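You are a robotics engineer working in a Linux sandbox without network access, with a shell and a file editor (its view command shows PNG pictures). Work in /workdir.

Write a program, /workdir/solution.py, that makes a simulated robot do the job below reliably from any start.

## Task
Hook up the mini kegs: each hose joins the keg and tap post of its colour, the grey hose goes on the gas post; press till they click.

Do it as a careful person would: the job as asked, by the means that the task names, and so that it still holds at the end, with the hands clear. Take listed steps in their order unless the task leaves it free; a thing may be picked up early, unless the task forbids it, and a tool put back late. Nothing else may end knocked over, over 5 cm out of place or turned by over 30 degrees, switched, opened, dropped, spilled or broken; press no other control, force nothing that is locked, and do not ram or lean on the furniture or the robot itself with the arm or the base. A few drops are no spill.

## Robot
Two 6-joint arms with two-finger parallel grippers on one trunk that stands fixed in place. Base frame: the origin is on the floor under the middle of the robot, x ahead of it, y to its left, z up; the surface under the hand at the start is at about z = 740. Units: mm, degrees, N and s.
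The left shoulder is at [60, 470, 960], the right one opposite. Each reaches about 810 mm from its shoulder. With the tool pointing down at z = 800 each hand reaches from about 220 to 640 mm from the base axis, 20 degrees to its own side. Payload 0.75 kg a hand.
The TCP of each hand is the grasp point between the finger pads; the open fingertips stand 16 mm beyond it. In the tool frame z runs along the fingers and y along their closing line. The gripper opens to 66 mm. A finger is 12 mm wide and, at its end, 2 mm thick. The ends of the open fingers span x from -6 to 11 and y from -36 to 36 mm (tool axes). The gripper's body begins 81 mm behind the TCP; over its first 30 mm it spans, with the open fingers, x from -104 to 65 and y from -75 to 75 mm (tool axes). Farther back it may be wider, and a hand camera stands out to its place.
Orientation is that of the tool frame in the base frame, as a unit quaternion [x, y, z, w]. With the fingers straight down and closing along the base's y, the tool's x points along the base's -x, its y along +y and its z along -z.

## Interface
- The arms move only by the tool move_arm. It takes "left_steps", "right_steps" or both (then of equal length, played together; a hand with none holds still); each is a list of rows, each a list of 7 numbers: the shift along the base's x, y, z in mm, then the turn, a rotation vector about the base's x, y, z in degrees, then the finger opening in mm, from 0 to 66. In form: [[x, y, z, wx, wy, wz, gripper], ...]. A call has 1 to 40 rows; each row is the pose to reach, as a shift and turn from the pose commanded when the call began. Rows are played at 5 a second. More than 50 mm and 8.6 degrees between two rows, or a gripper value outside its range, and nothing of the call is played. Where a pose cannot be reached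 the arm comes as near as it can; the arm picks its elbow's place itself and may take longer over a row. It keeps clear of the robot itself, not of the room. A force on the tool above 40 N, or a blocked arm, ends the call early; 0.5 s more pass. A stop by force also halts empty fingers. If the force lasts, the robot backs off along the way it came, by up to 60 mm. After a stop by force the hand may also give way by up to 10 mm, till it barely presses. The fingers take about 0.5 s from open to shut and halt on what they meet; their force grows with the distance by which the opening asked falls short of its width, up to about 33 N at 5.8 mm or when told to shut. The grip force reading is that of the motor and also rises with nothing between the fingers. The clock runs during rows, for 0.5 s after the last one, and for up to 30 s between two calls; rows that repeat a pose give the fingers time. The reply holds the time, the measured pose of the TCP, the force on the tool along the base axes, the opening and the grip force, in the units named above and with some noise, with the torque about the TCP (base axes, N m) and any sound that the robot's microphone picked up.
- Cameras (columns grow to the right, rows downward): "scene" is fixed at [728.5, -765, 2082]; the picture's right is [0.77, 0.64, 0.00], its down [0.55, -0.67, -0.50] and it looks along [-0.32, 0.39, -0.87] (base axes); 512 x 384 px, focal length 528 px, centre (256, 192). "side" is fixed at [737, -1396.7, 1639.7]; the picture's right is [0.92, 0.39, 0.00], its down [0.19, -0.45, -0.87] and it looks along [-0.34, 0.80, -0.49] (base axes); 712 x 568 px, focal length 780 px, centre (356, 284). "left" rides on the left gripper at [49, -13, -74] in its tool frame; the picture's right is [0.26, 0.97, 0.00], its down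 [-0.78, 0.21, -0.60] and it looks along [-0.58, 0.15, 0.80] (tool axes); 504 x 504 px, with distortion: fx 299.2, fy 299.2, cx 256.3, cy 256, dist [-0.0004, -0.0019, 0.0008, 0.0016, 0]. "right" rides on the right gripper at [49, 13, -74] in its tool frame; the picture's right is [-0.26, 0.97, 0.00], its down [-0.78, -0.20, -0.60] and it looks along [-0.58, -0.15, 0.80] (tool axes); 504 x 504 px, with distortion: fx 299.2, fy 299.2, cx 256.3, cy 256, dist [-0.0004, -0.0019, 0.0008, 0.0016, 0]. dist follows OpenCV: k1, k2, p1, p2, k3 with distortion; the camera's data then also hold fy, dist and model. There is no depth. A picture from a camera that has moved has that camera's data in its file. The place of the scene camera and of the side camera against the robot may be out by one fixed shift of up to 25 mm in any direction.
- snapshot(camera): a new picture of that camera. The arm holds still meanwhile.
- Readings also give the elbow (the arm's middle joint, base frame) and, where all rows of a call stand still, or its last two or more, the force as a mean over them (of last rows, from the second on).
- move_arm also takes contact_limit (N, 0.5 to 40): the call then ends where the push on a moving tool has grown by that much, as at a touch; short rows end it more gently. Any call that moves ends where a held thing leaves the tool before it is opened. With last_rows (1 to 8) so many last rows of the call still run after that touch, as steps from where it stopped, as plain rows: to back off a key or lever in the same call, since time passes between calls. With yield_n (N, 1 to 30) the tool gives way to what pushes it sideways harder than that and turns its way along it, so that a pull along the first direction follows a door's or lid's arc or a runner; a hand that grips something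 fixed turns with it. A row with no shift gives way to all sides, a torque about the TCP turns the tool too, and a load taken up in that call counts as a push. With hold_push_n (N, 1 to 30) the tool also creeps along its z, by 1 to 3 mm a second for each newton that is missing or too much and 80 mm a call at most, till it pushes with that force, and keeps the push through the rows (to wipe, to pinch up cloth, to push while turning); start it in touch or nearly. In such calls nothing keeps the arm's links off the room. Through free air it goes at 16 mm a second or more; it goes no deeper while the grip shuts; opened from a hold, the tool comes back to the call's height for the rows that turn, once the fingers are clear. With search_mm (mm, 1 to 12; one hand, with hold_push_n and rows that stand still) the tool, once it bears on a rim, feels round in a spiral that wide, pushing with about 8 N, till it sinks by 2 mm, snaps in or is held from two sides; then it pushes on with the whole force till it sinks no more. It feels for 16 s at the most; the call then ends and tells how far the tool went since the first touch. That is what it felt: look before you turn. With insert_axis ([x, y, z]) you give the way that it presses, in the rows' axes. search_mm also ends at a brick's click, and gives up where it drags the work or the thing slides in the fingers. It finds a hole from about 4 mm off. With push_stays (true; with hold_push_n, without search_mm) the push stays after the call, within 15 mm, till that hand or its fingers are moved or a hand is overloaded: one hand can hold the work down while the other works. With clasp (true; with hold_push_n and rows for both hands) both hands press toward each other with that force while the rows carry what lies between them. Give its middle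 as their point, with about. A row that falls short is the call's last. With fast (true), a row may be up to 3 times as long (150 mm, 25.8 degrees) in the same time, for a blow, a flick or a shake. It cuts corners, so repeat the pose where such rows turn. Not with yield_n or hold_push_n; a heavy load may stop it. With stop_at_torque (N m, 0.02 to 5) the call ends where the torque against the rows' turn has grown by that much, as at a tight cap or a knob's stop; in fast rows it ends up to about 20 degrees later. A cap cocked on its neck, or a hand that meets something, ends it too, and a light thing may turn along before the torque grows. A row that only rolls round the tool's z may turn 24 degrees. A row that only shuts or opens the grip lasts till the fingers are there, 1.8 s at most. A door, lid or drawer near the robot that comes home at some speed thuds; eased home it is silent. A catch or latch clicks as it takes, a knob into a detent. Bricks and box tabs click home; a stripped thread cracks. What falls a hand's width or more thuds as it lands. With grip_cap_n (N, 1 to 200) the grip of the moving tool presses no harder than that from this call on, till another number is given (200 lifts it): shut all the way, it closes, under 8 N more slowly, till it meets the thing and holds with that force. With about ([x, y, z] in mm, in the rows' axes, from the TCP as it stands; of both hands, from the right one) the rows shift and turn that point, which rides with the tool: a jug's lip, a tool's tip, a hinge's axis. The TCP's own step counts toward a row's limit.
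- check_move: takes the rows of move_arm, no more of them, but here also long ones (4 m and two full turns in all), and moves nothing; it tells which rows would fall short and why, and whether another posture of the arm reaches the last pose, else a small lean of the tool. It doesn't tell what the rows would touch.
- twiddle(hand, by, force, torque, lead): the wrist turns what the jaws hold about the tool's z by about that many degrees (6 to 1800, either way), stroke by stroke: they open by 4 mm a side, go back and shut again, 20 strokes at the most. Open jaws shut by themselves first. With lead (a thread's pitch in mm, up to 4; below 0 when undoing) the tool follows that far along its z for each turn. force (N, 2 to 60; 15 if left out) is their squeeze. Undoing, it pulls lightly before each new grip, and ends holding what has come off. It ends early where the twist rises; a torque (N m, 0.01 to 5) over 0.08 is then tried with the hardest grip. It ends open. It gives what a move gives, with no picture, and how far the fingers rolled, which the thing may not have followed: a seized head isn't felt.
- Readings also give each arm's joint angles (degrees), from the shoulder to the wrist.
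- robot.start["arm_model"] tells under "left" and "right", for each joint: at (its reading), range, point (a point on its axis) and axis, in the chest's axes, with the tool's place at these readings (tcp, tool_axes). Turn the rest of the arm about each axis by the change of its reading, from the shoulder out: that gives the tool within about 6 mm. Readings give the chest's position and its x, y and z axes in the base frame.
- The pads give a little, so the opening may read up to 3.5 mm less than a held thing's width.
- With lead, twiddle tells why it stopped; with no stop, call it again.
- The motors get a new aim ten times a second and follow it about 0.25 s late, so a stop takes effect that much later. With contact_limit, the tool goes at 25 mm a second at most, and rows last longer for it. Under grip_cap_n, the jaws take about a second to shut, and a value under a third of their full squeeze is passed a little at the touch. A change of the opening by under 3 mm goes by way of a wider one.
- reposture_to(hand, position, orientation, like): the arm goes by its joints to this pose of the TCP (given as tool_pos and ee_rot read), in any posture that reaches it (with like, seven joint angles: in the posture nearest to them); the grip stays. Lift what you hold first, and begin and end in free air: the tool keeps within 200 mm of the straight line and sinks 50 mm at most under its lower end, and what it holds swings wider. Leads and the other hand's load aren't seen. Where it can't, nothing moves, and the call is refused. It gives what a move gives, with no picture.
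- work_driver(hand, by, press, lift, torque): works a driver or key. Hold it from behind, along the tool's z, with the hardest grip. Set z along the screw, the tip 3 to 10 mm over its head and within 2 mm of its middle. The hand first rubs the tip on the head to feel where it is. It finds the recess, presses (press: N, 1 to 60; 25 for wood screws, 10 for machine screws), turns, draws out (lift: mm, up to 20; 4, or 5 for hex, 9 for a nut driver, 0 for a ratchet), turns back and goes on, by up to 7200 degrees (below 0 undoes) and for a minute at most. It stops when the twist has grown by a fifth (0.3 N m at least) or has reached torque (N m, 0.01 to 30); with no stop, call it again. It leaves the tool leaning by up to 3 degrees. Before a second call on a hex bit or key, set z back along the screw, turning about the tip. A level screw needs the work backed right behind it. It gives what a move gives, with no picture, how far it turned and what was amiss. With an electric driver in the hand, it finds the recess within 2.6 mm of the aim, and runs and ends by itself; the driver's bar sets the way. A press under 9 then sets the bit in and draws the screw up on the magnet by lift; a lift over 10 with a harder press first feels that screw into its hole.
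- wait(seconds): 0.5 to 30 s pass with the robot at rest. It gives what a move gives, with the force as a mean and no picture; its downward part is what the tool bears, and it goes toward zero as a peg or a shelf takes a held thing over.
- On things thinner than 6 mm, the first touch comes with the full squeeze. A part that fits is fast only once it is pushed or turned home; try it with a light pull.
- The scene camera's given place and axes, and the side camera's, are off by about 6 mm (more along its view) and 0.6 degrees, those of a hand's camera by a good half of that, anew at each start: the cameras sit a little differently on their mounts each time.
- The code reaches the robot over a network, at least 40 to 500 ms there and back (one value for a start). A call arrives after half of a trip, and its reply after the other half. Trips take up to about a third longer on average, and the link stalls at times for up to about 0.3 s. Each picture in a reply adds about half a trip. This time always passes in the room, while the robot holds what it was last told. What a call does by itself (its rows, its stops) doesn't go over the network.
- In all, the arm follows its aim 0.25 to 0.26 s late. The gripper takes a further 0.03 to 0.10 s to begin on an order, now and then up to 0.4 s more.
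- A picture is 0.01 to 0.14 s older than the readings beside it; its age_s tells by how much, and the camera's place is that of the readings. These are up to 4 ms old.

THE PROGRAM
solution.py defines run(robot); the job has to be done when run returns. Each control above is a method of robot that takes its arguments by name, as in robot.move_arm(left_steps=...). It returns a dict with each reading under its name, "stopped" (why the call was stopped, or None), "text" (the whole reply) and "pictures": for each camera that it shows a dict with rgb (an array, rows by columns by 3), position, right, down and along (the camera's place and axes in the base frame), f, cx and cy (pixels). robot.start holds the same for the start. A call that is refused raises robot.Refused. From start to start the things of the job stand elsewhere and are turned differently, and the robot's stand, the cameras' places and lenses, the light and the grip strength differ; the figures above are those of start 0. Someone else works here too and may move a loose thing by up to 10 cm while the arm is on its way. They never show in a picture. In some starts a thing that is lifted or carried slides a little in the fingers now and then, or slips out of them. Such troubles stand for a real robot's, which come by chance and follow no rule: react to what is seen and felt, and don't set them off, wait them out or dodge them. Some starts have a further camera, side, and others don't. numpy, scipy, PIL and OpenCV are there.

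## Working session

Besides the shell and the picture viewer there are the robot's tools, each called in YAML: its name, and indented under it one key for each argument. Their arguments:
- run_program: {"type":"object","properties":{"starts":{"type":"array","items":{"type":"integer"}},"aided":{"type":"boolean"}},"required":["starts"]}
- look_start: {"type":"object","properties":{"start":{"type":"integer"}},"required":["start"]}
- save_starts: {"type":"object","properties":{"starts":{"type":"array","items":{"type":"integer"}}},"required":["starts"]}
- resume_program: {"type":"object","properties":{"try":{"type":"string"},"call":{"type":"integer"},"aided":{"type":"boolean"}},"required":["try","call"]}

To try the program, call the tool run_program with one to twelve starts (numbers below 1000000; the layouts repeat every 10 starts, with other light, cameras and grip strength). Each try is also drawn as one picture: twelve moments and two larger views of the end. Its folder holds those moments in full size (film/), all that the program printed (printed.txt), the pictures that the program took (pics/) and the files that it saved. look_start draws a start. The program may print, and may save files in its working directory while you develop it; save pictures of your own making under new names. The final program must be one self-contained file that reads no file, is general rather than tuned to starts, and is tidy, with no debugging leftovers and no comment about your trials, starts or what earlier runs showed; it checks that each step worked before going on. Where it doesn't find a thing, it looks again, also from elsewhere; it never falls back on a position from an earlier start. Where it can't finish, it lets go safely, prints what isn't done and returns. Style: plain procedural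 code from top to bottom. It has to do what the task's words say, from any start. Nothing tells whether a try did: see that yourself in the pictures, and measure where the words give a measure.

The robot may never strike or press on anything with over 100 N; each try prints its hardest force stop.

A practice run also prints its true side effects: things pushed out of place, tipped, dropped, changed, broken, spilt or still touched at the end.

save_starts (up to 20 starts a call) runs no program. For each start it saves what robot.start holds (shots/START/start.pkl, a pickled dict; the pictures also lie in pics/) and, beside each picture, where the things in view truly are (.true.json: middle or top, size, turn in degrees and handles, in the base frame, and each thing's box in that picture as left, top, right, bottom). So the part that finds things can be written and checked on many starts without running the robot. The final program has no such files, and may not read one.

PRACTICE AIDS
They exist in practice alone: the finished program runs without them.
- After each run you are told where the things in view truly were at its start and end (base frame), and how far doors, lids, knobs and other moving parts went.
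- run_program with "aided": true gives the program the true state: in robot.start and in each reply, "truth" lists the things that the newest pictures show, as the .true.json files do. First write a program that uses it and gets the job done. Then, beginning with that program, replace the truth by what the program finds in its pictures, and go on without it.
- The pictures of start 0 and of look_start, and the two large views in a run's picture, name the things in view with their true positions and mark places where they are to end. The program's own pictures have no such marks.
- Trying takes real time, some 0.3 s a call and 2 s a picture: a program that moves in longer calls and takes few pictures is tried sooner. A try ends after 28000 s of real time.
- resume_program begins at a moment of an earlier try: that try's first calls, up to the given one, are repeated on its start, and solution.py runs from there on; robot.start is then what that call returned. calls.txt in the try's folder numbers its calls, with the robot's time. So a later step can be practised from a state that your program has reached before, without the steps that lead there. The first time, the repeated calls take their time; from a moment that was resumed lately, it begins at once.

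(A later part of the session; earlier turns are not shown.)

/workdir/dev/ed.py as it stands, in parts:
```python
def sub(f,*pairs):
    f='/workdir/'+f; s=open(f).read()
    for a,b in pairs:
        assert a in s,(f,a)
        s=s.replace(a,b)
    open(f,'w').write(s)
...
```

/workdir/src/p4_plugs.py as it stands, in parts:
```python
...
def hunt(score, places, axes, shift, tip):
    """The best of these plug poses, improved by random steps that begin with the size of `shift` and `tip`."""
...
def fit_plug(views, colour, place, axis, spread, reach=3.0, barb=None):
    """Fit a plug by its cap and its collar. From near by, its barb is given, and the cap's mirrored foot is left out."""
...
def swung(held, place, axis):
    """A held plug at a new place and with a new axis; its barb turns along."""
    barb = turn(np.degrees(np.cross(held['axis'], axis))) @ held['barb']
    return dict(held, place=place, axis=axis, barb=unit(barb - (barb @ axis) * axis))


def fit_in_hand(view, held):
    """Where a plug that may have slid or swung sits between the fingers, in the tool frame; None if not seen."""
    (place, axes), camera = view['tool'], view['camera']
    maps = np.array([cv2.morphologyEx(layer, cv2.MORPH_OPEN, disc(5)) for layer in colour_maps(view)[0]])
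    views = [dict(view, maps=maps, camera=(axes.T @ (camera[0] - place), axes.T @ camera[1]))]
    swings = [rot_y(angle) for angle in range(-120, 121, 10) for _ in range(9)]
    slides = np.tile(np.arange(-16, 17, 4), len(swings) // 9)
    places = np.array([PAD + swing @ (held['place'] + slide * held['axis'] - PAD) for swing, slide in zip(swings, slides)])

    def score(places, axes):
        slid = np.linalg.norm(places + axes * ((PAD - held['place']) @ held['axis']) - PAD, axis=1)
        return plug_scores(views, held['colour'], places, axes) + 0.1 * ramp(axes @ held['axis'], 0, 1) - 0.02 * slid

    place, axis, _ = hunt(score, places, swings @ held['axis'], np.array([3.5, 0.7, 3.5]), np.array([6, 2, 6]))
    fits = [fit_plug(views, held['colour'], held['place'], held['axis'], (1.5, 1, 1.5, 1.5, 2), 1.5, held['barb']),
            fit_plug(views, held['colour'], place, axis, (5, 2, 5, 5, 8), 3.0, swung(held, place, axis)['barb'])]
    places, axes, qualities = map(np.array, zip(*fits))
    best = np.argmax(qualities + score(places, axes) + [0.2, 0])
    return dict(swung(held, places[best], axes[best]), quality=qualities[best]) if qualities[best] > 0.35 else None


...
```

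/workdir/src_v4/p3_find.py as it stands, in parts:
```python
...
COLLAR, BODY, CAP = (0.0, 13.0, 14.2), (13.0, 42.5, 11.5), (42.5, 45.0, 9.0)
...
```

```bash
cd /workdir && sed -n 300,600p src/p6_act.py; cat dev/trace.py; cat dev/brief.sh
```

```text
        return
    if settle(work, arm, retreat(pose, 32), (2, 5), 3) < 8 and settle(work, arm, (pose[0] - UP, pose[1]), (2, 1.2), 3) < 8:
        set_grip(work, arm, 0.0)
    if 1.5 < arm['opening'] < 13:
        draw_hose(work, arm, pose[0] * level + job['top'] * UP)
        draw_hose(work, arm, job['last'] * level + tool_pose(arm)[0][2] * UP)
        last = tool_pose(arm)[0] * level + job['last'][2] * UP
        if pose_cost(arm, (last, pose[1]), obstacles(work, job['plug'])) < np.inf:
            draw_hose(work, arm, last)
        expect(work, job['plug'], dict(place=(last + job['dangle']) * level + TABLE * UP, axis=UP, barb=pose[1][:, 1]))
    let_go(work, arm)


def sag_of(arm):
    """How far the joints' commands lead them through the arm's own weight."""
    return inverse(arm, arm['command']) - inverse(arm, arm['read']) - arm['slack']


def push(work, arm, point, sag, force):
    """Bear on a point with a force, following where the plug has led the hand; tells whether that went smoothly."""
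    bend = deflection(arm, point, force)
    pose = forward(arm, inverse(arm, arm['read']) + sag + bend + np.clip(3 * bend, -SLACK, SLACK))
    return not play(work['robot'], work['arms'], {arm['hand']: straight(arm['command'], pose, 9.0)})['stopped']


def press(work, arm, pose, post):
    """Lower a held plug that hovers over its post onto it, and press; tells whether the hand got far enough down."""
    def offset():
        return tool_pose(arm)[0] - pose[0]

    def lower(distance):
        steer(work['robot'], work['arms'], arm, (tool_pose(arm)[0] - distance * UP, tool_pose(arm)[1]), 5.0)

    steer(work['robot'], work['arms'], arm, (pose[0] + 22 * UP, pose[1]), 5.0)
    sag = sag_of(arm)
    steer(work['robot'], work['arms'], arm, (pose[0] + 8 * UP, pose[1]), 5.0)
    if offset()[2] > 15:
        lower(6)
    if offset()[2] > 15:
        return False
    lower(offset()[2] - 1)
    for force in (7, 12, 17, 21):
        if (arm['clicked'] or not holds(arm) or not push(work, arm, post + 10 * UP, sag, -force * UP)
                or not -2.5 < offset()[2] < 9.5 or np.linalg.norm(offset()[:2]) > 7):
            break
    push(work, arm, post + 10 * UP, sag, np.zeros(3))
    return offset()[2] < 11


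def bear_on_cap(work, arm, pose, top):
    """Press with fingertips that stand just over a cap, and keep them from drifting; swaying frees a plug that binds."""
    sag, outward = sag_of(arm), heading(top - arm['shoulder'])
    steer(work['robot'], work['arms'], arm, (pose[0] - 4 * UP, pose[1]), 5.0)
    for step, force in enumerate((10, 15, 19, 21, 21, 21, 22, 23, 24, 25, 25)):
        miss = (pose[0] - tool_pose(arm)[0]) * [1, 1, 0]
        side = 2 * miss + 4 * (step > 2) * towards(outward + 135 * (step - 3))
        side /= max(1, np.linalg.norm(side) / (0.3 * force))
        if arm['clicked'] or np.linalg.norm(miss) > 6 or not push(work, arm, top, sag, side - force * UP):
            break
    push(work, arm, top, sag, np.zeros(3))


def press_cap(work, plug):
    """Press a plug that stands on its post home with the shut fingertips; tells whether it clicked."""
    def pose_on(top, azimuth, lean):
        return top - leaning(azimuth, lean) @ [3.2 + 5 * np.sign(lean), 0, 16], leaning(azimuth, lean)

    solids, ways = obstacles(work), []
    for arm in work['arms'].values():
        arm['clicked'] = False
        for way in [(azimuth, lean) for azimuth in range(0, 360, 15) for lean in (-10, 10, 25, 40)]:
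            pose = pose_on(plug['place'] + CAP[1] * UP, *way)
            if (cost := pose_cost(arm, pose, solids)) < np.inf:
                ways.append((cost + abs(way[1]) / 30 + np.abs(joints_for(arm, pose) - arm['joints']).max() / 150, arm, way, pose))
    for _, arm, way, pose in sorted(ways, key=lambda way: way[0])[:8:7]:
        make_room(work, arm)
        arm['grip'] = OPENING
        if not travel(work, arm, retreat(pose, 45)):
            continue
        settle(work, arm, (pose[0] + 22 * (UP + unit(pose[1][:, 0] * [1, 1, 0])), pose[1]), (6, 6), 2)
        place, axis, quality = fit_plug([look(work['robot'], arm)], plug['colour'], plug['place'] + 3 * UP, UP, (9, 9, 2, 3, 3), 6.0)
        if quality < 0.45:
            continue
        pose = pose_on(place + CAP[1] * axis, *way)
        set_grip(work, arm, 0.0)
        if settle(work, arm, (pose[0] + 8 * UP, pose[1]), (1.2, 3), 4) < 5:
            bear_on_cap(work, arm, pose, place + CAP[1] * axis)
        shift(work, arm, 40 * UP)
        set_grip(work, arm, OPENING)
        if any(arm['clicked'] for arm in work['arms'].values()):
            return True
    return False


def sight_post(work, arm, held, key, pose):
    """Hover near a post with its plug; returns how the plug sits in the hand and where the post is, or None."""
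    post, back = work['posts'][key], unit(pose[1][:, 0] * [1, 1, 0])
    high, low = (pose[0] + 58 * UP - 10 * back, pose[1]), (pose[0] + 34 * UP + 18 * back, pose[1])
    if not travel(work, arm, retreat(pose, 60) if joints_for(arm, high) is None else high, held):
        return None
    for closer in (False, True):
        if not holds(arm) or closer and settle(work, arm, low, (4, 4), 2) == np.inf:
            return None
        view = look(work['robot'], arm)
        seen = fit_in_hand(view, held)
        if seen is None and held['width'] > 2 * BODY[2]:
            return None
        held = seen or held
        carried = in_room(held, view['tool'])
        covers = [rims(carried['place'], carried['axis'], part, 1.5) for part in (COLLAR, BODY)]
        place, quality = fit_post([view], key[1], post, (5, 5, 2), 5.0, covers)
        if quality > 0.5 or angle_between(carried['axis'], UP) > 15:
            return held, place if quality > 0.5 else post
    return held, post


def connect(work, arm, held, key):
    """Carry a held plug to its post and press it on; returns the hold, and whether the plug is on."""
    nudges = [0.0, -3.5, 3.5]
    for _ in range(6):
        cost, azimuth = best_seat(work, arm, held, key, {})
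        if cost == np.inf or not holds(arm) or not nudges:
            break
        sighted = sight_post(work, arm, held, key, upright_pose(held, work['posts'][key], azimuth))
        if sighted is None:
            continue
        held, post = sighted
        carried = in_room(held, tool_pose(arm))
        target = post + nudges[0] * unit(np.cross(tool_pose(arm)[1][:, 1], UP))
        pose = upright_pose(held, target, heading(carried['barb']))
        if angle_between(carried['axis'], UP) > 15 or pose_cost(arm, pose, without_post(obstacles(work), post)) == np.inf:
            continue
        if settle(work, arm, (pose[0] + 30 * UP, pose[1]), (1.0, 4), 5) > 6 or not holds(arm):
            continue
        if press(work, arm, pose, target):
            if arm['clicked'] or not holds(arm):
                return held, True
            held = fit_in_hand(look(work['robot'], arm), held) or held
            carried = in_room(held, tool_pose(arm))
            if carried['place'][2] - post[2] < 11 and gap(carried, dict(place=post + 5 * UP, axis=UP)) < 11:
                return held, True
        nudges = nudges[1:]
        settle(work, arm, (pose[0] + 40 * UP, pose[1]), (5, 12), 2)
    return held, False


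def finish(work, job, held):
    """Lift a plug that the fingers hold, and take it to its post or, failing that, to a better place."""
    arm, plug, key, on = job['arm'], job['plug'], job['key'], False
    shift(work, arm, 65 * UP)
    arm['clicked'] = False
    if holds(arm):
        held = fit_in_hand(look(work['robot'], arm), held) or held
    if holds(arm) and job['kind'] == 'seat':
        held, on = connect(work, arm, held, key)
        work['refused'] += [key] * (holds(arm) and not on)
    if on:
        plug = work['seated'][key] = dict(in_room(held, tool_pose(arm)), place=work['posts'][key], axis=UP)
        let_go(work, arm)
        plug['clicked'] = arm['clicked'] or press_cap(work, plug)
        if not plug['clicked']:
            check_post(work, key, views_around(work, middle(plug)))
        return
    if holds(arm):
        held = put_down(work, arm, held, plug, key)
        work['stood'].append(key)
    leave(work, arm, held, plug)


def do_job(work, job):
    if job['kind'] == 'fetch':
        fetch(work, job)
        return
    held = take(work, job)
    if held is None:
        work['failed'].append(job['pose'])
        return
    work['plugs'] = [other for other in work['plugs'] if other is not job['plug']]
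    if job['kind'] == 'slide':
        slide(work, job['arm'], job['change'])
        work['slid'].append(job['key'])
        leave(work, job['arm'], held, job['plug'])
    else:
        finish(work, job, held)


def check_post(work, key, views):
    """A plug that has come off its post counts as loose again, as does one that stays high and will not click."""
    post = work['posts'][key]
    views = seeing(views, post + 22 * UP)
    if len(views) < 2:
        return
    plug, before = plug_on(views, key[1], post), work['seated'].pop(key, {})
    if plug['merit'] < (0.12 if before else 0.27):
        return
    rise, clicked = plug['place'][2] - post[2], before.get('clicked', False)
    work['seated'][key] = dict(plug, place=post, axis=UP)
    if not clicked or rise > 3:
        clicked |= press_cap(work, work['seated'][key])
    work['seated'][key]['clicked'] = clicked
    if not clicked and rise > 2.5:
        del work['seated'][key]
        work['plugs'].append(plug)
        work['refused'].append(key)
        trace_hoses(work, views, [plug])


def check_posts(work):
    views = []
    for key, post in sorted(work['posts'].items(), key=lambda item: item[1][1]):
        if len(seeing(views, post + 22 * UP, 310)) < 3:
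            views = views_around(work, post + 22 * UP)
        check_post(work, key, views)


# ---------------------------------------------------------------- the job

def get_ready(robot):
    """Calibrate the arms and find the posts and plugs; None if that fails even after a second look."""
    arms, views = {hand: make_arm(robot.start, hand) for hand in HANDS}, []
    for _ in range(2):
        views += survey(robot, arms)
        posts = find_posts(views) if calibrate(arms, views) else {}
        if len(posts) == 7:
            work = dict(robot=robot, arms=arms, posts=posts, fixed=fixed_solids(posts), plugs=[], seated={},
                        failed=[], stood=[], slid=[], fetched=[], refused=[])
            take_stock(work, views)
            return work
    return None


def connect_all(work, overview):
    """Do one job after the other till no plug is left that a hand can do anything with."""
    given_up, jobs = len(work['posts']), 0
    for _ in range(80):
        missing = sum(loose_counts(work).values()) - len(work['plugs'])
        unseen = [plug for plug in work['plugs'] if 'hose' not in plug]
        if unseen:
            inspect(work, unseen[0])
        elif missing > given_up:
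            overview, given_up = search(work), len(work['posts'])
        elif missing and overview:
            job = next((job for plug in strays(work, overview) if (job := plan_fetch(work, plug, 32.0))), None)
            overview = None
            if job:
                fetch(work, job)
                given_up = missing - 1
        elif jobs > 22 or (job := plan_slide(work) or choose_job(work)) is None:
            return
        elif not job['plug']['fresh']:
            inspect(work, job['plug'])
        else:
            do_job(work, job)
            overview, given_up, jobs = None, missing, jobs + 1


def run(robot):
    work = get_ready(robot)
    if work is None:
        print('Nothing is hooked up: the posts were not found.')
        return
    for attempt in range(3):
        connect_all(work, search(work) if attempt else None)
        check_posts(work)
        if not loose_counts(work):
            break
    make_room(work)
    faults = [f"{colour} {kind}: {'no click heard' if (kind, colour) in work['seated'] else 'not hooked up'}"
              for kind, colour in work['posts'] if not work['seated'].get((kind, colour), {}).get('clicked')]
    print('; '.join(faults) or 'All plugs have clicked home.')


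# ---- development trace
import time as _time, pickle as _pickle
np.set_printoptions(precision=1, suppress=True, linewidth=220)
_LOG = open('dbg.txt', 'w'); _S = dict(clock=0, pic=0, t0=_time.time(), views=[])
def _log(*a): print('%4.0f' % _S['clock'], *a, file=_LOG, flush=True)
def _pl(p): return '%s%s t%.0f b%.0f m%.2f' % (p['colour'][0:3], np.round(middle(p)).astype(int), angle_between(p['axis'], UP), heading(p['barb']), p.get('merit', 0))
def _hd(h): return None if h is None else 'pad%s lean%.0f roll%.1f q%.2f' % (np.array([np.cross(h['axis'], PAD - h['place'])[1], h['place'][1], (PAD - h['place']) @ h['axis']]), np.degrees(np.arctan2(-h['axis'][0], -h['axis'][2])), np.degrees(h['axis'][1]), h.get('quality', 0))
def _wrap(name, after):
    inner = globals()[name]
    def outer(*a, **k):
        t = _time.process_time(); r = inner(*a, **k); after(r, _time.process_time() - t, *a, **k); return r
    globals()[name] = outer
def _play(r, t, robot, arms, paths, **k):
    _S['clock'] = r['clock']
    if r['stopped'] or r.get('heard', 'snap') != 'snap': _log('    !', list(paths), str(r['stopped']).replace('the force on the tool passed its limit at', '').replace('stopped in ', '').replace('; the commanded pose is now the measured one', '').split('(the read')[0], r.get('heard'), 'TEXT' * ('snap' in r['text'] or 'click' in r['text']), *['%s %s' % (tool_pose(arms[h])[0], arms[h]['opening']) for h in paths])
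    if r['stopped'] or 'thud' in str(r.get('heard')) or 'pop' in str(r.get('heard')):
        cv2.imwrite('stop%d.jpg' % _S['clock'], robot.snapshot(camera='scene')['pictures']['scene']['rgb'][..., ::-1]) if _S.get('scene', 1) else 0
    if _S.get('press'):
        a, p, post = _S['press']; near = [x for x in r.get('truth') or [] if 'plug' in x['name'] and np.linalg.norm(x['centre'] - post - 25 * UP) < 45]
        _S['trace'].append('%.0f/%.0fN%s%s' % ((tool_pose(a)[0] - p[0])[2], a['force'][2], '<%.0f,t%.0f>' % (near[0]['centre'][2] - (941 if post[2] > 870 else 845), near[0]['tilt']) + ('(%.0f,%.0f)' % tuple((tool_pose(a)[0] - p[0])[:2]) if _S.get('cap') is not None else '') if near else '', '*' * (r.get('heard') == 'snap')))
_wrap('play', _play)
def _look(r, t, robot, arm):
    _S['views'].append({k: v for k, v in r.items()}); r['n'] = _S['views'][-1]['n'] = _S['pic']; _S['pic'] += 1
    _S['views'][-1]['truth'] = _S.get('truth'); _S['views'][-1]['clock'] = _S['clock']
    _S['views'][-1]['rgb'] = cv2.imencode('.jpg', r['rgb'], [1, 96])[1]
_wrap('look', _look)
def _ready(r, t, robot):
    _S['work'] = r
    if r:
        for v in _S['views']: place_view(r['arms'][v['hand']], v)
        _log('ready %.0fs' % t, {k[0][0] + k[1][0]: np.round(p).astype(int).tolist() for k, p in r['posts'].items()})
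_wrap('get_ready', _ready)
_wrap('take_stock', lambda r, t, work, views, *a, **k: _log(' stock %.1fs' % t, [v['n'] for v in views][-3:], '; '.join(_pl(p) for p in work['plugs'] if p['views'] and any(p['views'][0] is v for v in views)), '| all', len(work['plugs'])))
_wrap('trace_hoses', lambda r, t, work, views, plugs: _log('  hoses', *['%s n%d lead%.0f w%.0f c%d;' % (p['colour'][:3], len(p['hose']), p['lead'], bearings(p, p['hose'])[-1], len(p['cloud'])) for p in plugs]))
def _job(r, t, work):
    if r and r['plug']['fresh']: _log('JOB %.1fs' % t, r['kind'].upper(), *r['key'], r['arm']['hand'], r.get('grasp') or (r['pose'][0], r['top'], r['last']), '%.1f' % r['cost'], _pl(r['plug']), r.get('change', ''))
_wrap('choose_job', lambda r, t, work: _job(r, t, work) if r or not work['plugs'] else _log('JOB None', [_pl(p) for p in work['plugs']]))
_wrap('plan_slide', _job)
_wrap('fetch', lambda r, t, work, j: _log(' FETCHED', j['key'], j['arm']['hand'], '%.1f' % j['cost'], 'hidden', j['plug'].get('hidden'), 'at', j['pose'][0], 'lean %.0f' % angle_between(j['pose'][1][:, 2], -UP), 'top %.0f' % j['top'], j['last'], j['dangle']))
_wrap('draw_hose', lambda r, t, work, arm, place: _log('  draw', place, 'off', tool_pose(arm)[0] - place, arm['opening'], arm['force']))
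_wrap('travel', lambda r, t, work, arm, goal, *a, **k: None if r else _log('  travel FAILED', goal[0], tool_pose(arm)[0]))
_wrap('settle', lambda r, t, work, arm, goal, within, tries: _log('  settle off', goal[0] - tool_pose(arm)[0], within) if r > min(np.hypot(*within) + .5, 12) else None)
_wrap('fit_plug', lambda r, t, views, c, place, axis, spread, *a: _log('  refit #%d' % views[0]['n'], r[0] - place, 'q%.2f' % r[2]) if spread[0] == 9 else None)
_wrap('set_grip', lambda r, t, work, arm, o: _log('  grip %.1f' % arm['opening']) if o == 0 and _S.get('cap') is None else None)
_wrap('take', lambda r, t, *a: r or _log('  take FAILED'))
def _hand(r, t, view, held):
    _log('  hand #%d open%.1f' % (view['n'], view['opening']), _hd(r)); _S['views'][view['n']].update(prior=held, fit=r)
_wrap('fit_in_hand', _hand)
_wrap('fit_post', lambda r, t, views, c, place, *a: _log('  post', r[0] - place, 'q%.2f' % r[1]) if a else None)
_wrap('leave', lambda r, t, work, arm, *a: _log('  LEFT' if arm['grip'] else '  LOST', _pl(work['plugs'][-1])))
_wrap('search', lambda r, t, *a: _log('SEARCHED'))
_wrap('plug_on', lambda r, t, views, c, post: r['merit'] > .1 and _log(' on', c, post.astype(int), [v['n'] for v in views], r and '%s t%.0f m%.2f' % (r['place'] - post, angle_between(r['axis'], UP), r['merit'])))
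_press_cap = press_cap
def press_cap(work, plug):
    _S['cap'], _S['trace'] = plug['place'], []
    r = _press_cap(work, plug); _S['cap'] = None
    _log('  CAP', r, ' '.join(_S['trace'])); return r
_push = push
def push(work, arm, point, sag, force):
    if _S.get('cap') is not None: _S['press'] = (arm, (point - tool_pose(arm)[1] @ [3.2 - 5 * np.sign(tool_pose(arm)[1][2, 0]), 0, 16], 0), _S['cap'])
    r = _push(work, arm, point, sag, force)
    if _S.get('cap') is not None:
        if not force.any(): _S['trace'].append('%s %s|' % (arm['hand'][0], (tool_pose(arm)[0] - _S['press'][1][0])[:2]))
        _S['press'] = None
    return r
_press = press
def press(work, arm, pose, *a):
    _S['press'], _S['trace'] = (arm, pose, a[0]), []
    r = _press(work, arm, pose, *a); _S['press'] = None
    _log('  PRESS', 'ok' if arm['clicked'] else 'ON' if r else 'MISS', 'b%.0f' % heading(_S['barb'](pose)), ' '.join(_S['trace'][(3 if arm['clicked'] else 1):]), (tool_pose(arm)[0] - pose[0])[:2], 'n%d' % len(_S['trace'])); return r
_wrap('upright_pose', lambda r, t, held, *a: _S.update(barb=lambda pose: pose[1] @ held['barb']))
class _Proxy:
    def __init__(s, r): s.r = r
    def __getattr__(s, n): return getattr(s.r, n)
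    def snapshot(s, **k):
        r = s.r.snapshot(**k); _S['truth'] = r.get('truth')
        if r.get('heard'): _log('    ! snapshot heard', r['heard'])
        return r
_run = run
def run(robot):
    try: _run(_Proxy(robot))
    finally:
        w = _S.get('work') or {}
        _log('END real %.0fs pics %d seated %d' % (_time.time() - _S['t0'], _S['pic'], len(w.get('seated', []))))
        _pickle.dump((w.get('arms'), w.get('posts'), _S['views']), open('views.pkl', 'wb'))
#!/bin/bash
# short digest of run logs
for d in /workdir/runs/$1*; do echo "== $(basename $d)"; grep -E "FAILED|!|MISS|LEFT|LOST|SEARCH|END|None|STAND|SLIDE|CAP|FETCH|settle off|grip (0|[0-9]|1[0-9]|2[5-9]|3[0-9])\." $d/dbg.txt | cut -c1-${2:-200}; done
```

```bash
cd /workdir && ls runs | tail -8; grep -hE "CAP|PRESS" runs/044*/dbg.txt | cut -c1-330 | tail -40; cat dev/t48.py; sed -n 1,171p src/p3_find.py | grep -n "def \|^[A-Z]" 
```

```text
042_start135
043_start137
043_start138
043_start139
043_start141
043_start142
044_start130
044_start140
 351   PRESS ON b180 14/6N<15,t5> 8/13N<11,t11> 8/9N<11,t11> 8/12N<11,t11> 7/15N<10,t10> 3/18N<6,t6> 3/-0N<6,t4> [0.9 2.8] n8
 374   CAP True -1/12N<5,t2>(0,-1) -1/15N<4,t3>(-0,-1) -2/18N<3,t3>(-0,-2) -6/18N<0,t2>(1,-1)* -5/-0N<0,t1>(1,-2) r [ 1.4 -1.5]|
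 446   PRESS ok b-106 4/8N<6,t1> 3/13N<5,t1> 2/18N<4,t1> -2/18N<0,t1>* -2/0N<0,t1> [1.3 0.7] n8
 511   PRESS ON b150 14/3N<12,t1> 9/6N<7,t1> 7/10N<5,t2> 7/15N<5,t4> 7/17N<4,t5> 7/20N<4,t6> 7/2N<4,t6> [-3.7  3.8] n8
 543   CAP True 2/14N<4,t2>(0,-2) 1/18N<4,t4>(-1,-0) 1/19N<3,t4>(-1,0) -1/21N<1,t4>(-1,1) -2/26N<1,t5>(-1,1) -2/23N<1,t5>(-1,1) -2/24N<1,t5>(-1,0) -2/22N<0,t4>(-1,1)* -2/2N<0,t4>(-1,0) l [-0.5  0.5]|
 602   PRESS ON b134 10/5N<10,t1> 8/14N<8,t1> 7/12N<8,t1> 7/16N<8,t1> 5/16N<6,t5> 4/21N<6,t5> 4/-1N<6,t5> [-3.  -0.2] n8
 667   CAP False 1/14N<-16,t98>(-0,0) 0/17N<-16,t98>(-1,-0) 0/21N<-16,t98>(-0,-0) -0/24N<-16,t98>(1,1) -0/24N<-16,t98>(-2,0) -1/26N<-16,t98>(0,1) -0/28N<-16,t98>(0,2) -0/29N<-16,t98>(-1,1) -0/28N<-16,t98>(-0,1) -1/30N<-16,t98>(-0,2) -1/33N<-16,t98>(-1,1) 1/5N<-16,t98>(-1,1) r [-0.9  0.6]| 1/17N<-17,t95>(0,-0) 1/23N<-17,t95>(1,-0
 738   CAP False 2/13N<-17,t95>(1,1) 2/18N<-17,t95>(0,1) 2/18N<-17,t95>(0,0) 2/19N<-17,t95>(1,0) 2/23N<-17,t95>(1,0) 2/18N<-17,t95>(0,-1) 2/20N<-17,t95>(1,-1) 2/24N<-17,t95>(1,-1) 2/21N<-17,t95>(1,-1) 2/22N<-17,t95>(1,-1) 2/25N<-17,t95>(1,-1) 2/-2N<-17,t95>(1,-2) r [ 0.5 -2.1]| 2/12N<-17,t95>(2,1) 2/17N<-17,t95>(2,-0) 2/20N<-17,
 784   PRESS ON b-179 12/5N<11,t1> 7/13N<-14,t87> 7/9N<-14,t87> 6/14N<-14,t87> 5/18N<-14,t87> 5/21N<-14,t87> 5/1N<-14,t87> [-2.9 -0.2] n8
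 850   CAP False 0/12N<-14,t87>(-1,-1) -0/14N<-14,t87>(-2,-1) -0/18N<-14,t87>(-3,-2) -1/21N<-14,t87>(-3,-2) -1/21N<-14,t87>(-3,-2) -1/20N<-14,t87>(-3,-2) -1/20N<-14,t87>(-3,-2) -1/22N<-14,t87>(-3,-2) -1/24N<-14,t87>(-3,-2) -1/24N<-14,t87>(-2,-2) -1/22N<-14,t87>(-3,-2) -0/0N<-14,t87>(-4,-2) r [-3.7 -2.4]| 0/12N<-14,t87>(0,0) 0/18
 930   CAP False 0/11N<-14,t87>(-0,-1) -0/15N<-14,t87>(-1,-1) -0/17N<-14,t87>(-1,-1) -0/18N<-14,t87>(-1,-1) -0/17N<-14,t87>(-2,-2) -0/18N<-14,t87>(-2,-2) -0/19N<-14,t87>(-2,-2) -0/17N<-14,t87>(-2,-3) -0/18N<-14,t87>(-3,-3) -1/18N<-14,t87>(-3,-3) -1/19N<-14,t87>(-3,-3) 0/-2N<-14,t87>(-6,-6) r [-6.  -6.3]| 0/14N<-14,t87>(-1,0) 0/1
1000   PRESS ok b150 6/12N<7,t5> 6/11N<6,t5> 6/14N<6,t5> 4/17N<4,t3> -0/17N<0,t2>* -0/-2N<0,t2> [-0.8  2.8] n9
1066   PRESS ON b165 10/5N<-16,t90> 5/10N<-16,t90> 4/10N<-16,t90> 4/16N<-16,t90> 4/18N<-16,t90> 3/22N<-16,t90> 3/-1N<-16,t90> [-1.   0.3] n8
1127   CAP False -0/13N<-16,t90>(2,4) -1/18N<-16,t90>(0,3) -1/24N<-16,t90>(0,2) -1/23N<-16,t90>(1,2) -2/26N<-16,t90>(0,2) -2/26N<-16,t90>(0,2) -2/25N<-16,t90>(1,3) -2/23N<-16,t90>(0,2) -2/26N<-16,t90>(1,2) -2/33N<-16,t90>(-0,3) -2/31N<-16,t90>(-1,3) 0/4N<-16,t90>(1,3) r [0.6 3.4]| 0/12N<-16,t90>(2,1) -0/19N<-16,t90>(2,0) -0/19N<
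1202   CAP False -1/14N<-16,t90>(-1,1) -1/15N<-16,t90>(-1,0) -1/24N<-16,t90>(-1,0) -1/22N<-16,t90>(-0,1) -2/26N<-16,t90>(-0,1) -2/21N<-16,t90>(-1,1) -2/24N<-16,t90>(-0,1) -2/26N<-16,t90>(-1,0) -2/24N<-16,t90>(-0,0) -2/27N<-16,t90>(-1,1) -2/26N<-16,t90>(-1,0) 1/-2N<-16,t91>(-1,-0) r [-1.2 -0.2]| 1/13N<-16,t91>(3,-0) 0/19N<-16,t91
1724   PRESS ON b155 14/11N<14,t3> 12/27N<14,t2> 10/8N<11,t1> 10/-2N<11,t2> [-0.3  1.6] n5
1738   CAP False 
2368   PRESS ON b-153 12/5N<14,t8> 8/13N<10,t10> 8/9N<10,t10> 7/13N<9,t11> 5/17N<8,t12> 4/21N<7,t12> 4/-0N<7,t12> [3.2 5.7] n8
2382   CAP False 
2430   CAP True 2/17N<7,t12>(3,1) 1/20N<7,t11>(2,1) 1/24N<6,t10>(1,0) 1/28N<6,t9>(1,0) 1/28N<6,t8>(-0,1) 1/24N<5,t6>(-1,-1) 0/25N<5,t7>(-1,-0) -0/26N<5,t5>(-2,-1) -1/28N<4,t6>(-1,-1) -1/32N<4,t7>(-1,-0) -5/26N<0,t3>(-3,-2)* -4/5N<0,t2>(-4,-2) r [-4.2 -1.7]|
2741   CAP True -0/10N<4,t5>(-0,0) -0/17N<4,t5>(-1,0) -1/19N<4,t5>(-1,0) -3/19N<2,t3>(-0,2) -4/21N<1,t6>(-1,1) -4/20N<1,t6>(-1,1) -5/21N<0,t3>(0,2)* -5/2N<0,t3>(0,2) r [0.4 1.8]|
2902   PRESS ON b-90 11/4N<13,t10> 7/16N<10,t15> 7/12N<10,t15> 7/16N<10,t15> 5/19N<10,t17> 2/21N<10,t18> 3/-2N<10,t18> [-0.1  2. ] n8
2915   CAP False 
2967   CAP False 7/14N<9,t19>(4,-2) 6/18N<9,t19>(3,-2) 7/19N<9,t18>(1,-1) 6/22N<9,t19>(1,-0) 6/25N<9,t19>(1,-0) 6/22N<9,t18>(-1,-1) 6/25N<9,t18>(1,-1) 6/27N<9,t18>(0,-1) 6/28N<8,t17>(0,-2) 5/28N<8,t16>(1,-2) 5/28N<8,t16>(0,-3) 6/-0N<8,t13>(-1,-4) r [-0.8 -4. ]|
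2998   CAP False 
 186   PRESS ok b-120 4/7N<6,t1> 3/11N<5,t1> 2/15N<4,t1> 2/21N<3,t1> -2/-6N<0,t1>* [1.2 0.9] n8
 245   PRESS ON b150 11/2N<12,t1> 6/6N<7,t4> 5/6N<5,t4> 5/15N<5,t4> 4/21N<5,t5> 4/20N<4,t5> 4/5N<4,t5> [-0.1  1.4] n8
 296   CAP False 0/8N<4,t4>(-0,0) -0/13N<4,t5>(-0,1) -0/20N<4,t5>(-1,1) -0/20N<4,t5>(-1,1) -1/21N<4,t6>(-1,2) -1/20N<3,t6>(-1,2) -1/19N<3,t6>(-1,2) -1/24N<3,t6>(-1,2) -1/24N<3,t5>(-1,1) -1/29N<3,t5>(-0,2) -2/25N<3,t6>(-1,2) -2/3N<2,t5>(-1,2) l [-1.3  2. ]| -1/11N<3,t4>(1,1) -1/16N<2,t4>(1,1) -2/19N<2,t5>(1,1) -2/18N<2,t5>(1,1) -
 335   CAP True -2/11N<1,t4>(-0,-1) -2/17N<1,t4>(-0,-1) -2/22N<1,t4>(0,-1) -2/21N<1,t5>(0,-1) -2/26N<1,t5>(0,-0) -2/18N<1,t6>(-1,0) -2/18N<1,t6>(-0,-0) -2/25N<1,t6>(-1,0) -2/25N<1,t6>(-0,-0) -2/27N<0,t5>(0,-0)* -2/-4N<0,t3>(0,-0) l [ 0.2 -0.3]|
 423   PRESS ok b165 4/10N<5,t1> 3/14N<4,t1> 3/17N<4,t1> -1/20N<0,t2>* -1/-1N<0,t2> [-0.1 -0.1] n8
 485   PRESS ok b150 6/4N<7,t8> 6/14N<7,t8> 6/15N<7,t7> 3/21N<4,t4> -0/-9N<0,t3>* [ 0.5 -0.1] n8
 639   PRESS MISS b118 16/16N<17,t4> 16/19N<17,t5> [ 0.8 -0.8] n3
 655   PRESS ok b118 5/14N<5,t3> 4/13N<5,t3> 3/15N<4,t3> -1/17N<0,t2>* -1/-4N<0,t2> [-1.7  2.2] n8
 807   PRESS ON b164 11/7N<10,t1> 4/14N<4,t1> 4/13N<4,t1> 4/14N<4,t1> 2/19N<2,t1> 1/28N<2,t1> 2/0N<2,t1> [-0.2 -0.9] n8
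 827   CAP True -3/14N<0,t2>(-0,-0)* -3/0N<0,t2>(-1,-0) r [-0.9 -0.3]|
 981   PRESS ok b153 3/10N<5,t4> 2/15N<4,t3> -2/16N<1,t1> -8/20N<-1,t0>* -8/1N<-1,t0> [-1.1 -1.1] n8
exec(open('/workdir/dev/lib.py').read())
ims=[]
for a in sys.argv[1:]:
    run,ns=a.split(':'); arms,posts,V=load_run(run)
    for n in map(int,ns.split(',')):
        v=V[n]; pr=in_room(v['prior'],v['tool']); fit=fit_in_hand(v,v['prior'])
        im,f=crop(v,middle(pr),36,300); raw=im.copy()
        draw_plug(im,f,dict(pr,barb=None),(255,200,0))
        if fit: draw_plug(im,f,dict(in_room(fit,v['tool']),barb=None),(0,255,0))
        m=colour_maps(v)[0][COLOURS.index(pr['colour'])]
        mm,_=crop(dict(v,rgb=np.dstack([m*255]*3).astype(np.uint8)),middle(pr),36,300)
        cv2.putText(im,str(n),(5,20),0,.6,(255,255,0),2)
        ims.append(np.vstack([im,mm]))
cv2.imwrite('/workdir/v/a.png',np.hstack(ims))
4:COLOURS = ('red', 'yellow', 'blue', 'grey')
6:COLLAR, BODY, CAP = (0.0, 13.0, 14.2), (13.0, 42.5, 11.5), (42.5, 45.0, 9.0)
7:RING, NIPPLE = (-4.0, 0.0, 13.0), (0.0, 20.0, 6.6)
8:BARB_HEIGHT = 32.0
9:PAD = np.array([3.0, 0.0, 10.0])  # where the fingers bear best, in the tool frame
12:def colour_maps(view):
34:def disc(width):
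38:def annulus(inner, outer, step):
45:def level_colours(views, grid):
58:def round_spots(layers, inner, outer, step):
64:def across(axis):
70:def rims(place, axis, part, margin=0.0):
78:def outline_edges(view, colour, place, axis, part, hiders, reach):
106:def fit_outlines(views, colour, place, axis, parts, hiders, spread, reach=4.0):
115:    def moved(trial):
119:    def residuals(trial):
135:def seeing(views, point, farthest=420.0):
141:def fit_post(views, colour, place, spread=(6, 6, 6), reach=4.0, covers=()):
147:def find_posts(views):
```

```bash
cd /workdir && sed -n '/^def fit_outlines/,/^def fit_post/p' src/p3_find.py; cat dev/ed.py; cat dev/lib.py
```

```text
def fit_outlines(views, colour, place, axis, parts, hiders, spread, reach=4.0):
    """Move and tip a round thing till the outlines of its coloured parts lie on the pictures' edges.

    `spread` says how far it may be off (three shifts, two tilts), `hiders(view, place, axis, part)` gives the
    solids that may cover a part. Returns its place, its axis and the share of the visible outline that fits.
    """
    first, second = across(axis)
    values, edges = np.zeros(5), []

    def moved(trial):
        tipped = unit(axis + np.radians(trial[3]) * first + np.radians(trial[4]) * second)
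        return place + trial[:3] + 22 * (axis - tipped), tipped

    def residuals(trial):
        corners = {part: rims(*moved(trial), part) for part in parts}
        return np.concatenate([np.zeros(1)] + [(np.max(normals @ project(view, corners[part]).T, 1) - seen) / max(1, zoom / 2)
                                               for view, part, zoom, normals, seen, _ in edges])

    for width in (reach, reach / 2, 0.8, 0.5):
        now, edges = moved(values), []
        for view in views:
            zoom = view['focal'][0] / np.linalg.norm(now[0] - view['camera'][0])
            edges += [(view, part, zoom, *outline_edges(view, colour, *now, part, hiders(view, *now, part), round(1.5 + width * zoom)))
                      for part in parts]
        values = robust_fit(residuals, np.zeros(5), np.array(spread) / 3, [2 + 2 * width, 1 + width, 0.5 + width / 2], values)
    visible = sum(edge[-1] for edge in edges)
    return *moved(values), (np.sum(np.abs(residuals(values)) < 1.5) - 1) / max(visible, 20)


def seeing(views, point, farthest=420.0):
    """The views that show a point clear of the fingers, from near enough."""
    return [view for view in views if np.linalg.norm(view['camera'][0] - point) < farthest
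            and sample(colour_maps(view)[1], project(view, point[None]))[0] > 0.9]


def fit_post(views, colour, place, spread=(6, 6, 6), reach=4.0, covers=()):
def sub(f,*pairs):
    f='/workdir/'+f; s=open(f).read()
    for a,b in pairs:
        assert a in s,(f,a)
        s=s.replace(a,b)
    open(f,'w').write(s)
def swap(f,first,last,new):
    f='/workdir/'+f; s=open(f).read(); a=s.index(first); b=s.index(last,a+1) if last else len(s)
    open(f,'w').write(s[:a]+new+s[b:])
import pickle, sys, glob, time
sys.path.insert(0,'/workdir/dev')
for _f in sorted(glob.glob('/workdir/src/p*.py')): exec(compile(open(_f).read(),_f,'exec'))
from mont import mont
np.set_printoptions(precision=1,suppress=True,linewidth=200)
def unpack(views):
    for v in views: v['rgb']=cv2.imdecode(v['rgb'],1)
    return views
def regain(arms,V):
    for h in HANDS: arms[h]['gain']=colour_gain([v for v in V[:20] if v['hand']==h]); arms[h]['sounds']=[]
    for v in V: v['gain']=arms[v['hand']]['gain']
def load(n):
    arms,views,truth=pickle.load(open(f'/workdir/cache/survey{n}.pkl','rb'))
    regain(arms,unpack(views)); return arms,views,truth
def true_plugs(truth):
    out=[]
    for t in truth:
        if 'plug' in t['name']:
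            b=towards(t['yaw']-90); out.append((t['name'].split()[0],np.array(t['centre'])-4.5*b,t['yaw']-90,t['tilt']))
    return out
def bgr(v): return np.ascontiguousarray(v['rgb'][...,::-1])
def crop(v,p,half=60,size=220):
    px=project(v,p); s=v['focal'][0]/np.linalg.norm(v['camera'][0]-p)*half; k=size/2/s
    M=np.array([[k,0,size/2-px[0]*k],[0,k,size/2-px[1]*k]])
    return cv2.warpAffine(bgr(v),M,(size,size),flags=cv2.INTER_CUBIC),lambda P:(project(v,P)*k+M[:,2])
def draw_plug(im,f,pl,col=(0,255,0)):
    for part in (COLLAR,CAP):
        cv2.polylines(im,[cv2.convexHull((f(rims(pl['place'],pl['axis'],part))*8).astype(np.int32))],True,col,1,cv2.LINE_AA,3)
    if pl.get('barb') is not None:
        b=pl['place']+32*pl['axis']; cv2.polylines(im,[(f(np.array([b+12*pl['barb'],b+35*pl['barb']]))*8).astype(np.int32)],False,(255,0,255),1,cv2.LINE_AA,3)
def load_run(name):
    arms,posts,V=pickle.load(open(glob.glob(f'/workdir/runs/{name}*/views.pkl')[0],'rb'))
    for v in V: v['rgb']=cv2.imdecode(v['rgb'],1)
    if arms and 'gain' not in arms['left']: regain(arms,V)
    return arms,posts,V
def mark(v,plugs):
    im=bgr(v).copy()
    for p in plugs:
        if project(v,middle(p)).min()>0: draw_plug(im,lambda P:project(v,P),p)
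    cv2.putText(im,str(v.get('n','')),(5,20),0,.7,(255,255,0),2)
    return im
HC=[(40,40,255),(0,220,255),(255,120,30),(200,200,200)]
def cloud(P,C,spot,half=110,k=1.5,plugs=()):
    n=int(2*half*k); top=np.zeros((n,n,3),np.uint8)+30; side=np.zeros((int(150*k),n,3),np.uint8)+50
    for i in np.argsort(P[:,2]):
        p=P[i]-spot; cv2.circle(top,(int(n/2-p[1]*k),int(n/2-p[0]*k)),2,tuple(c*(.45+.55*min(1,(P[i,2]-TABLE)/70)) for c in HC[C[i]]),-1)
        cv2.circle(side,(int(n/2-p[1]*k),int(side.shape[0]-(P[i,2]-TABLE)*k-3)),2,HC[C[i]],-1)
    for pl in plugs:
        draw_plug(top,lambda Q:n/2-(Q-spot)[...,1::-1]*k,pl); draw_plug(side,lambda Q:np.stack([n/2-(Q-spot)[...,1]*k,side.shape[0]-3-(Q[...,2]-TABLE)*k],-1),pl)
    return np.vstack([top,side])
```

```bash
cd /workdir && sed -n '/^def across/,/^def outline_edges/p' src/p3_find.py && python - <<'E'
import sys; sys.path.insert(0,'dev')
from ed import *
sub('src/p4_plugs.py',
("""    place, axis, _ = hunt(score, places, swings @ held['axis'], np.array([3.5, 0.7, 3.5]), np.array([6, 2, 6]))
    fits = [fit_plug(views, held['colour'], held['place'], held['axis'], (1.5, 1, 1.5, 1.5, 2), 1.5, held['barb']),
            fit_plug(views, held['colour'], place, axis, (5, 2, 5, 5, 8), 3.0, swung(held, place, axis)['barb'])]
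""","""    roll = 3.0 if by_collar(held) else 1.0
    place, axis, _ = hunt(score, places, swings @ held['axis'], np.array([3.5, 0.7 * roll, 3.5]), np.array([6, 2 * roll, 6]))
    fits = [fit_plug(views, held['colour'], held['place'], held['axis'], (1.5, 1, 1.5, 1.5, 2), 1.5, held['barb']),
            fit_plug(views, held['colour'], place, axis, (5, 2 * roll, 5, 5 * roll, 8), 3.0, swung(held, place, axis)['barb'])]
"""),
('''def fit_in_hand(view, held):
    """Where a plug that may have slid or swung sits between the fingers, in the tool frame; None if not seen."""''',
'''def by_collar(held):
    return held['width'] > 2 * BODY[2]


def fit_in_hand(view, held):
    """Where a plug that may have slid, swung or rolled sits between the fingers, in the tool frame; None if not seen."""'''))
sub('src/p6_act.py',("if seen is None and held['width'] > 2 * BODY[2]:","if seen is None and by_collar(held):"))
E
python dev/t48.py 044_start130:333,357,407,409 044_start140:108
```

```text
def across(axis):
    x, y, z = axis
    first = unit(np.array([y, -x, 0] if abs(z) < 0.7 else [0, z, -y]))
    return first, np.array([[0, -z, y], [z, 0, -x], [-y, x, 0]]) @ first


def rims(place, axis, part, margin=0.0):
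    """Points on both end circles of a cylindrical part."""
    first, second = across(axis)
    angles = np.linspace(0, 2 * np.pi, 60, endpoint=False)[:, None]
    circle = (part[2] + margin) * (np.cos(angles) * first + np.sin(angles) * second)
    return np.concatenate([place + axis * part[0] + circle, place + axis * part[1] + circle])


def outline_edges(view, colour, place, axis, part, hiders, reach):
```

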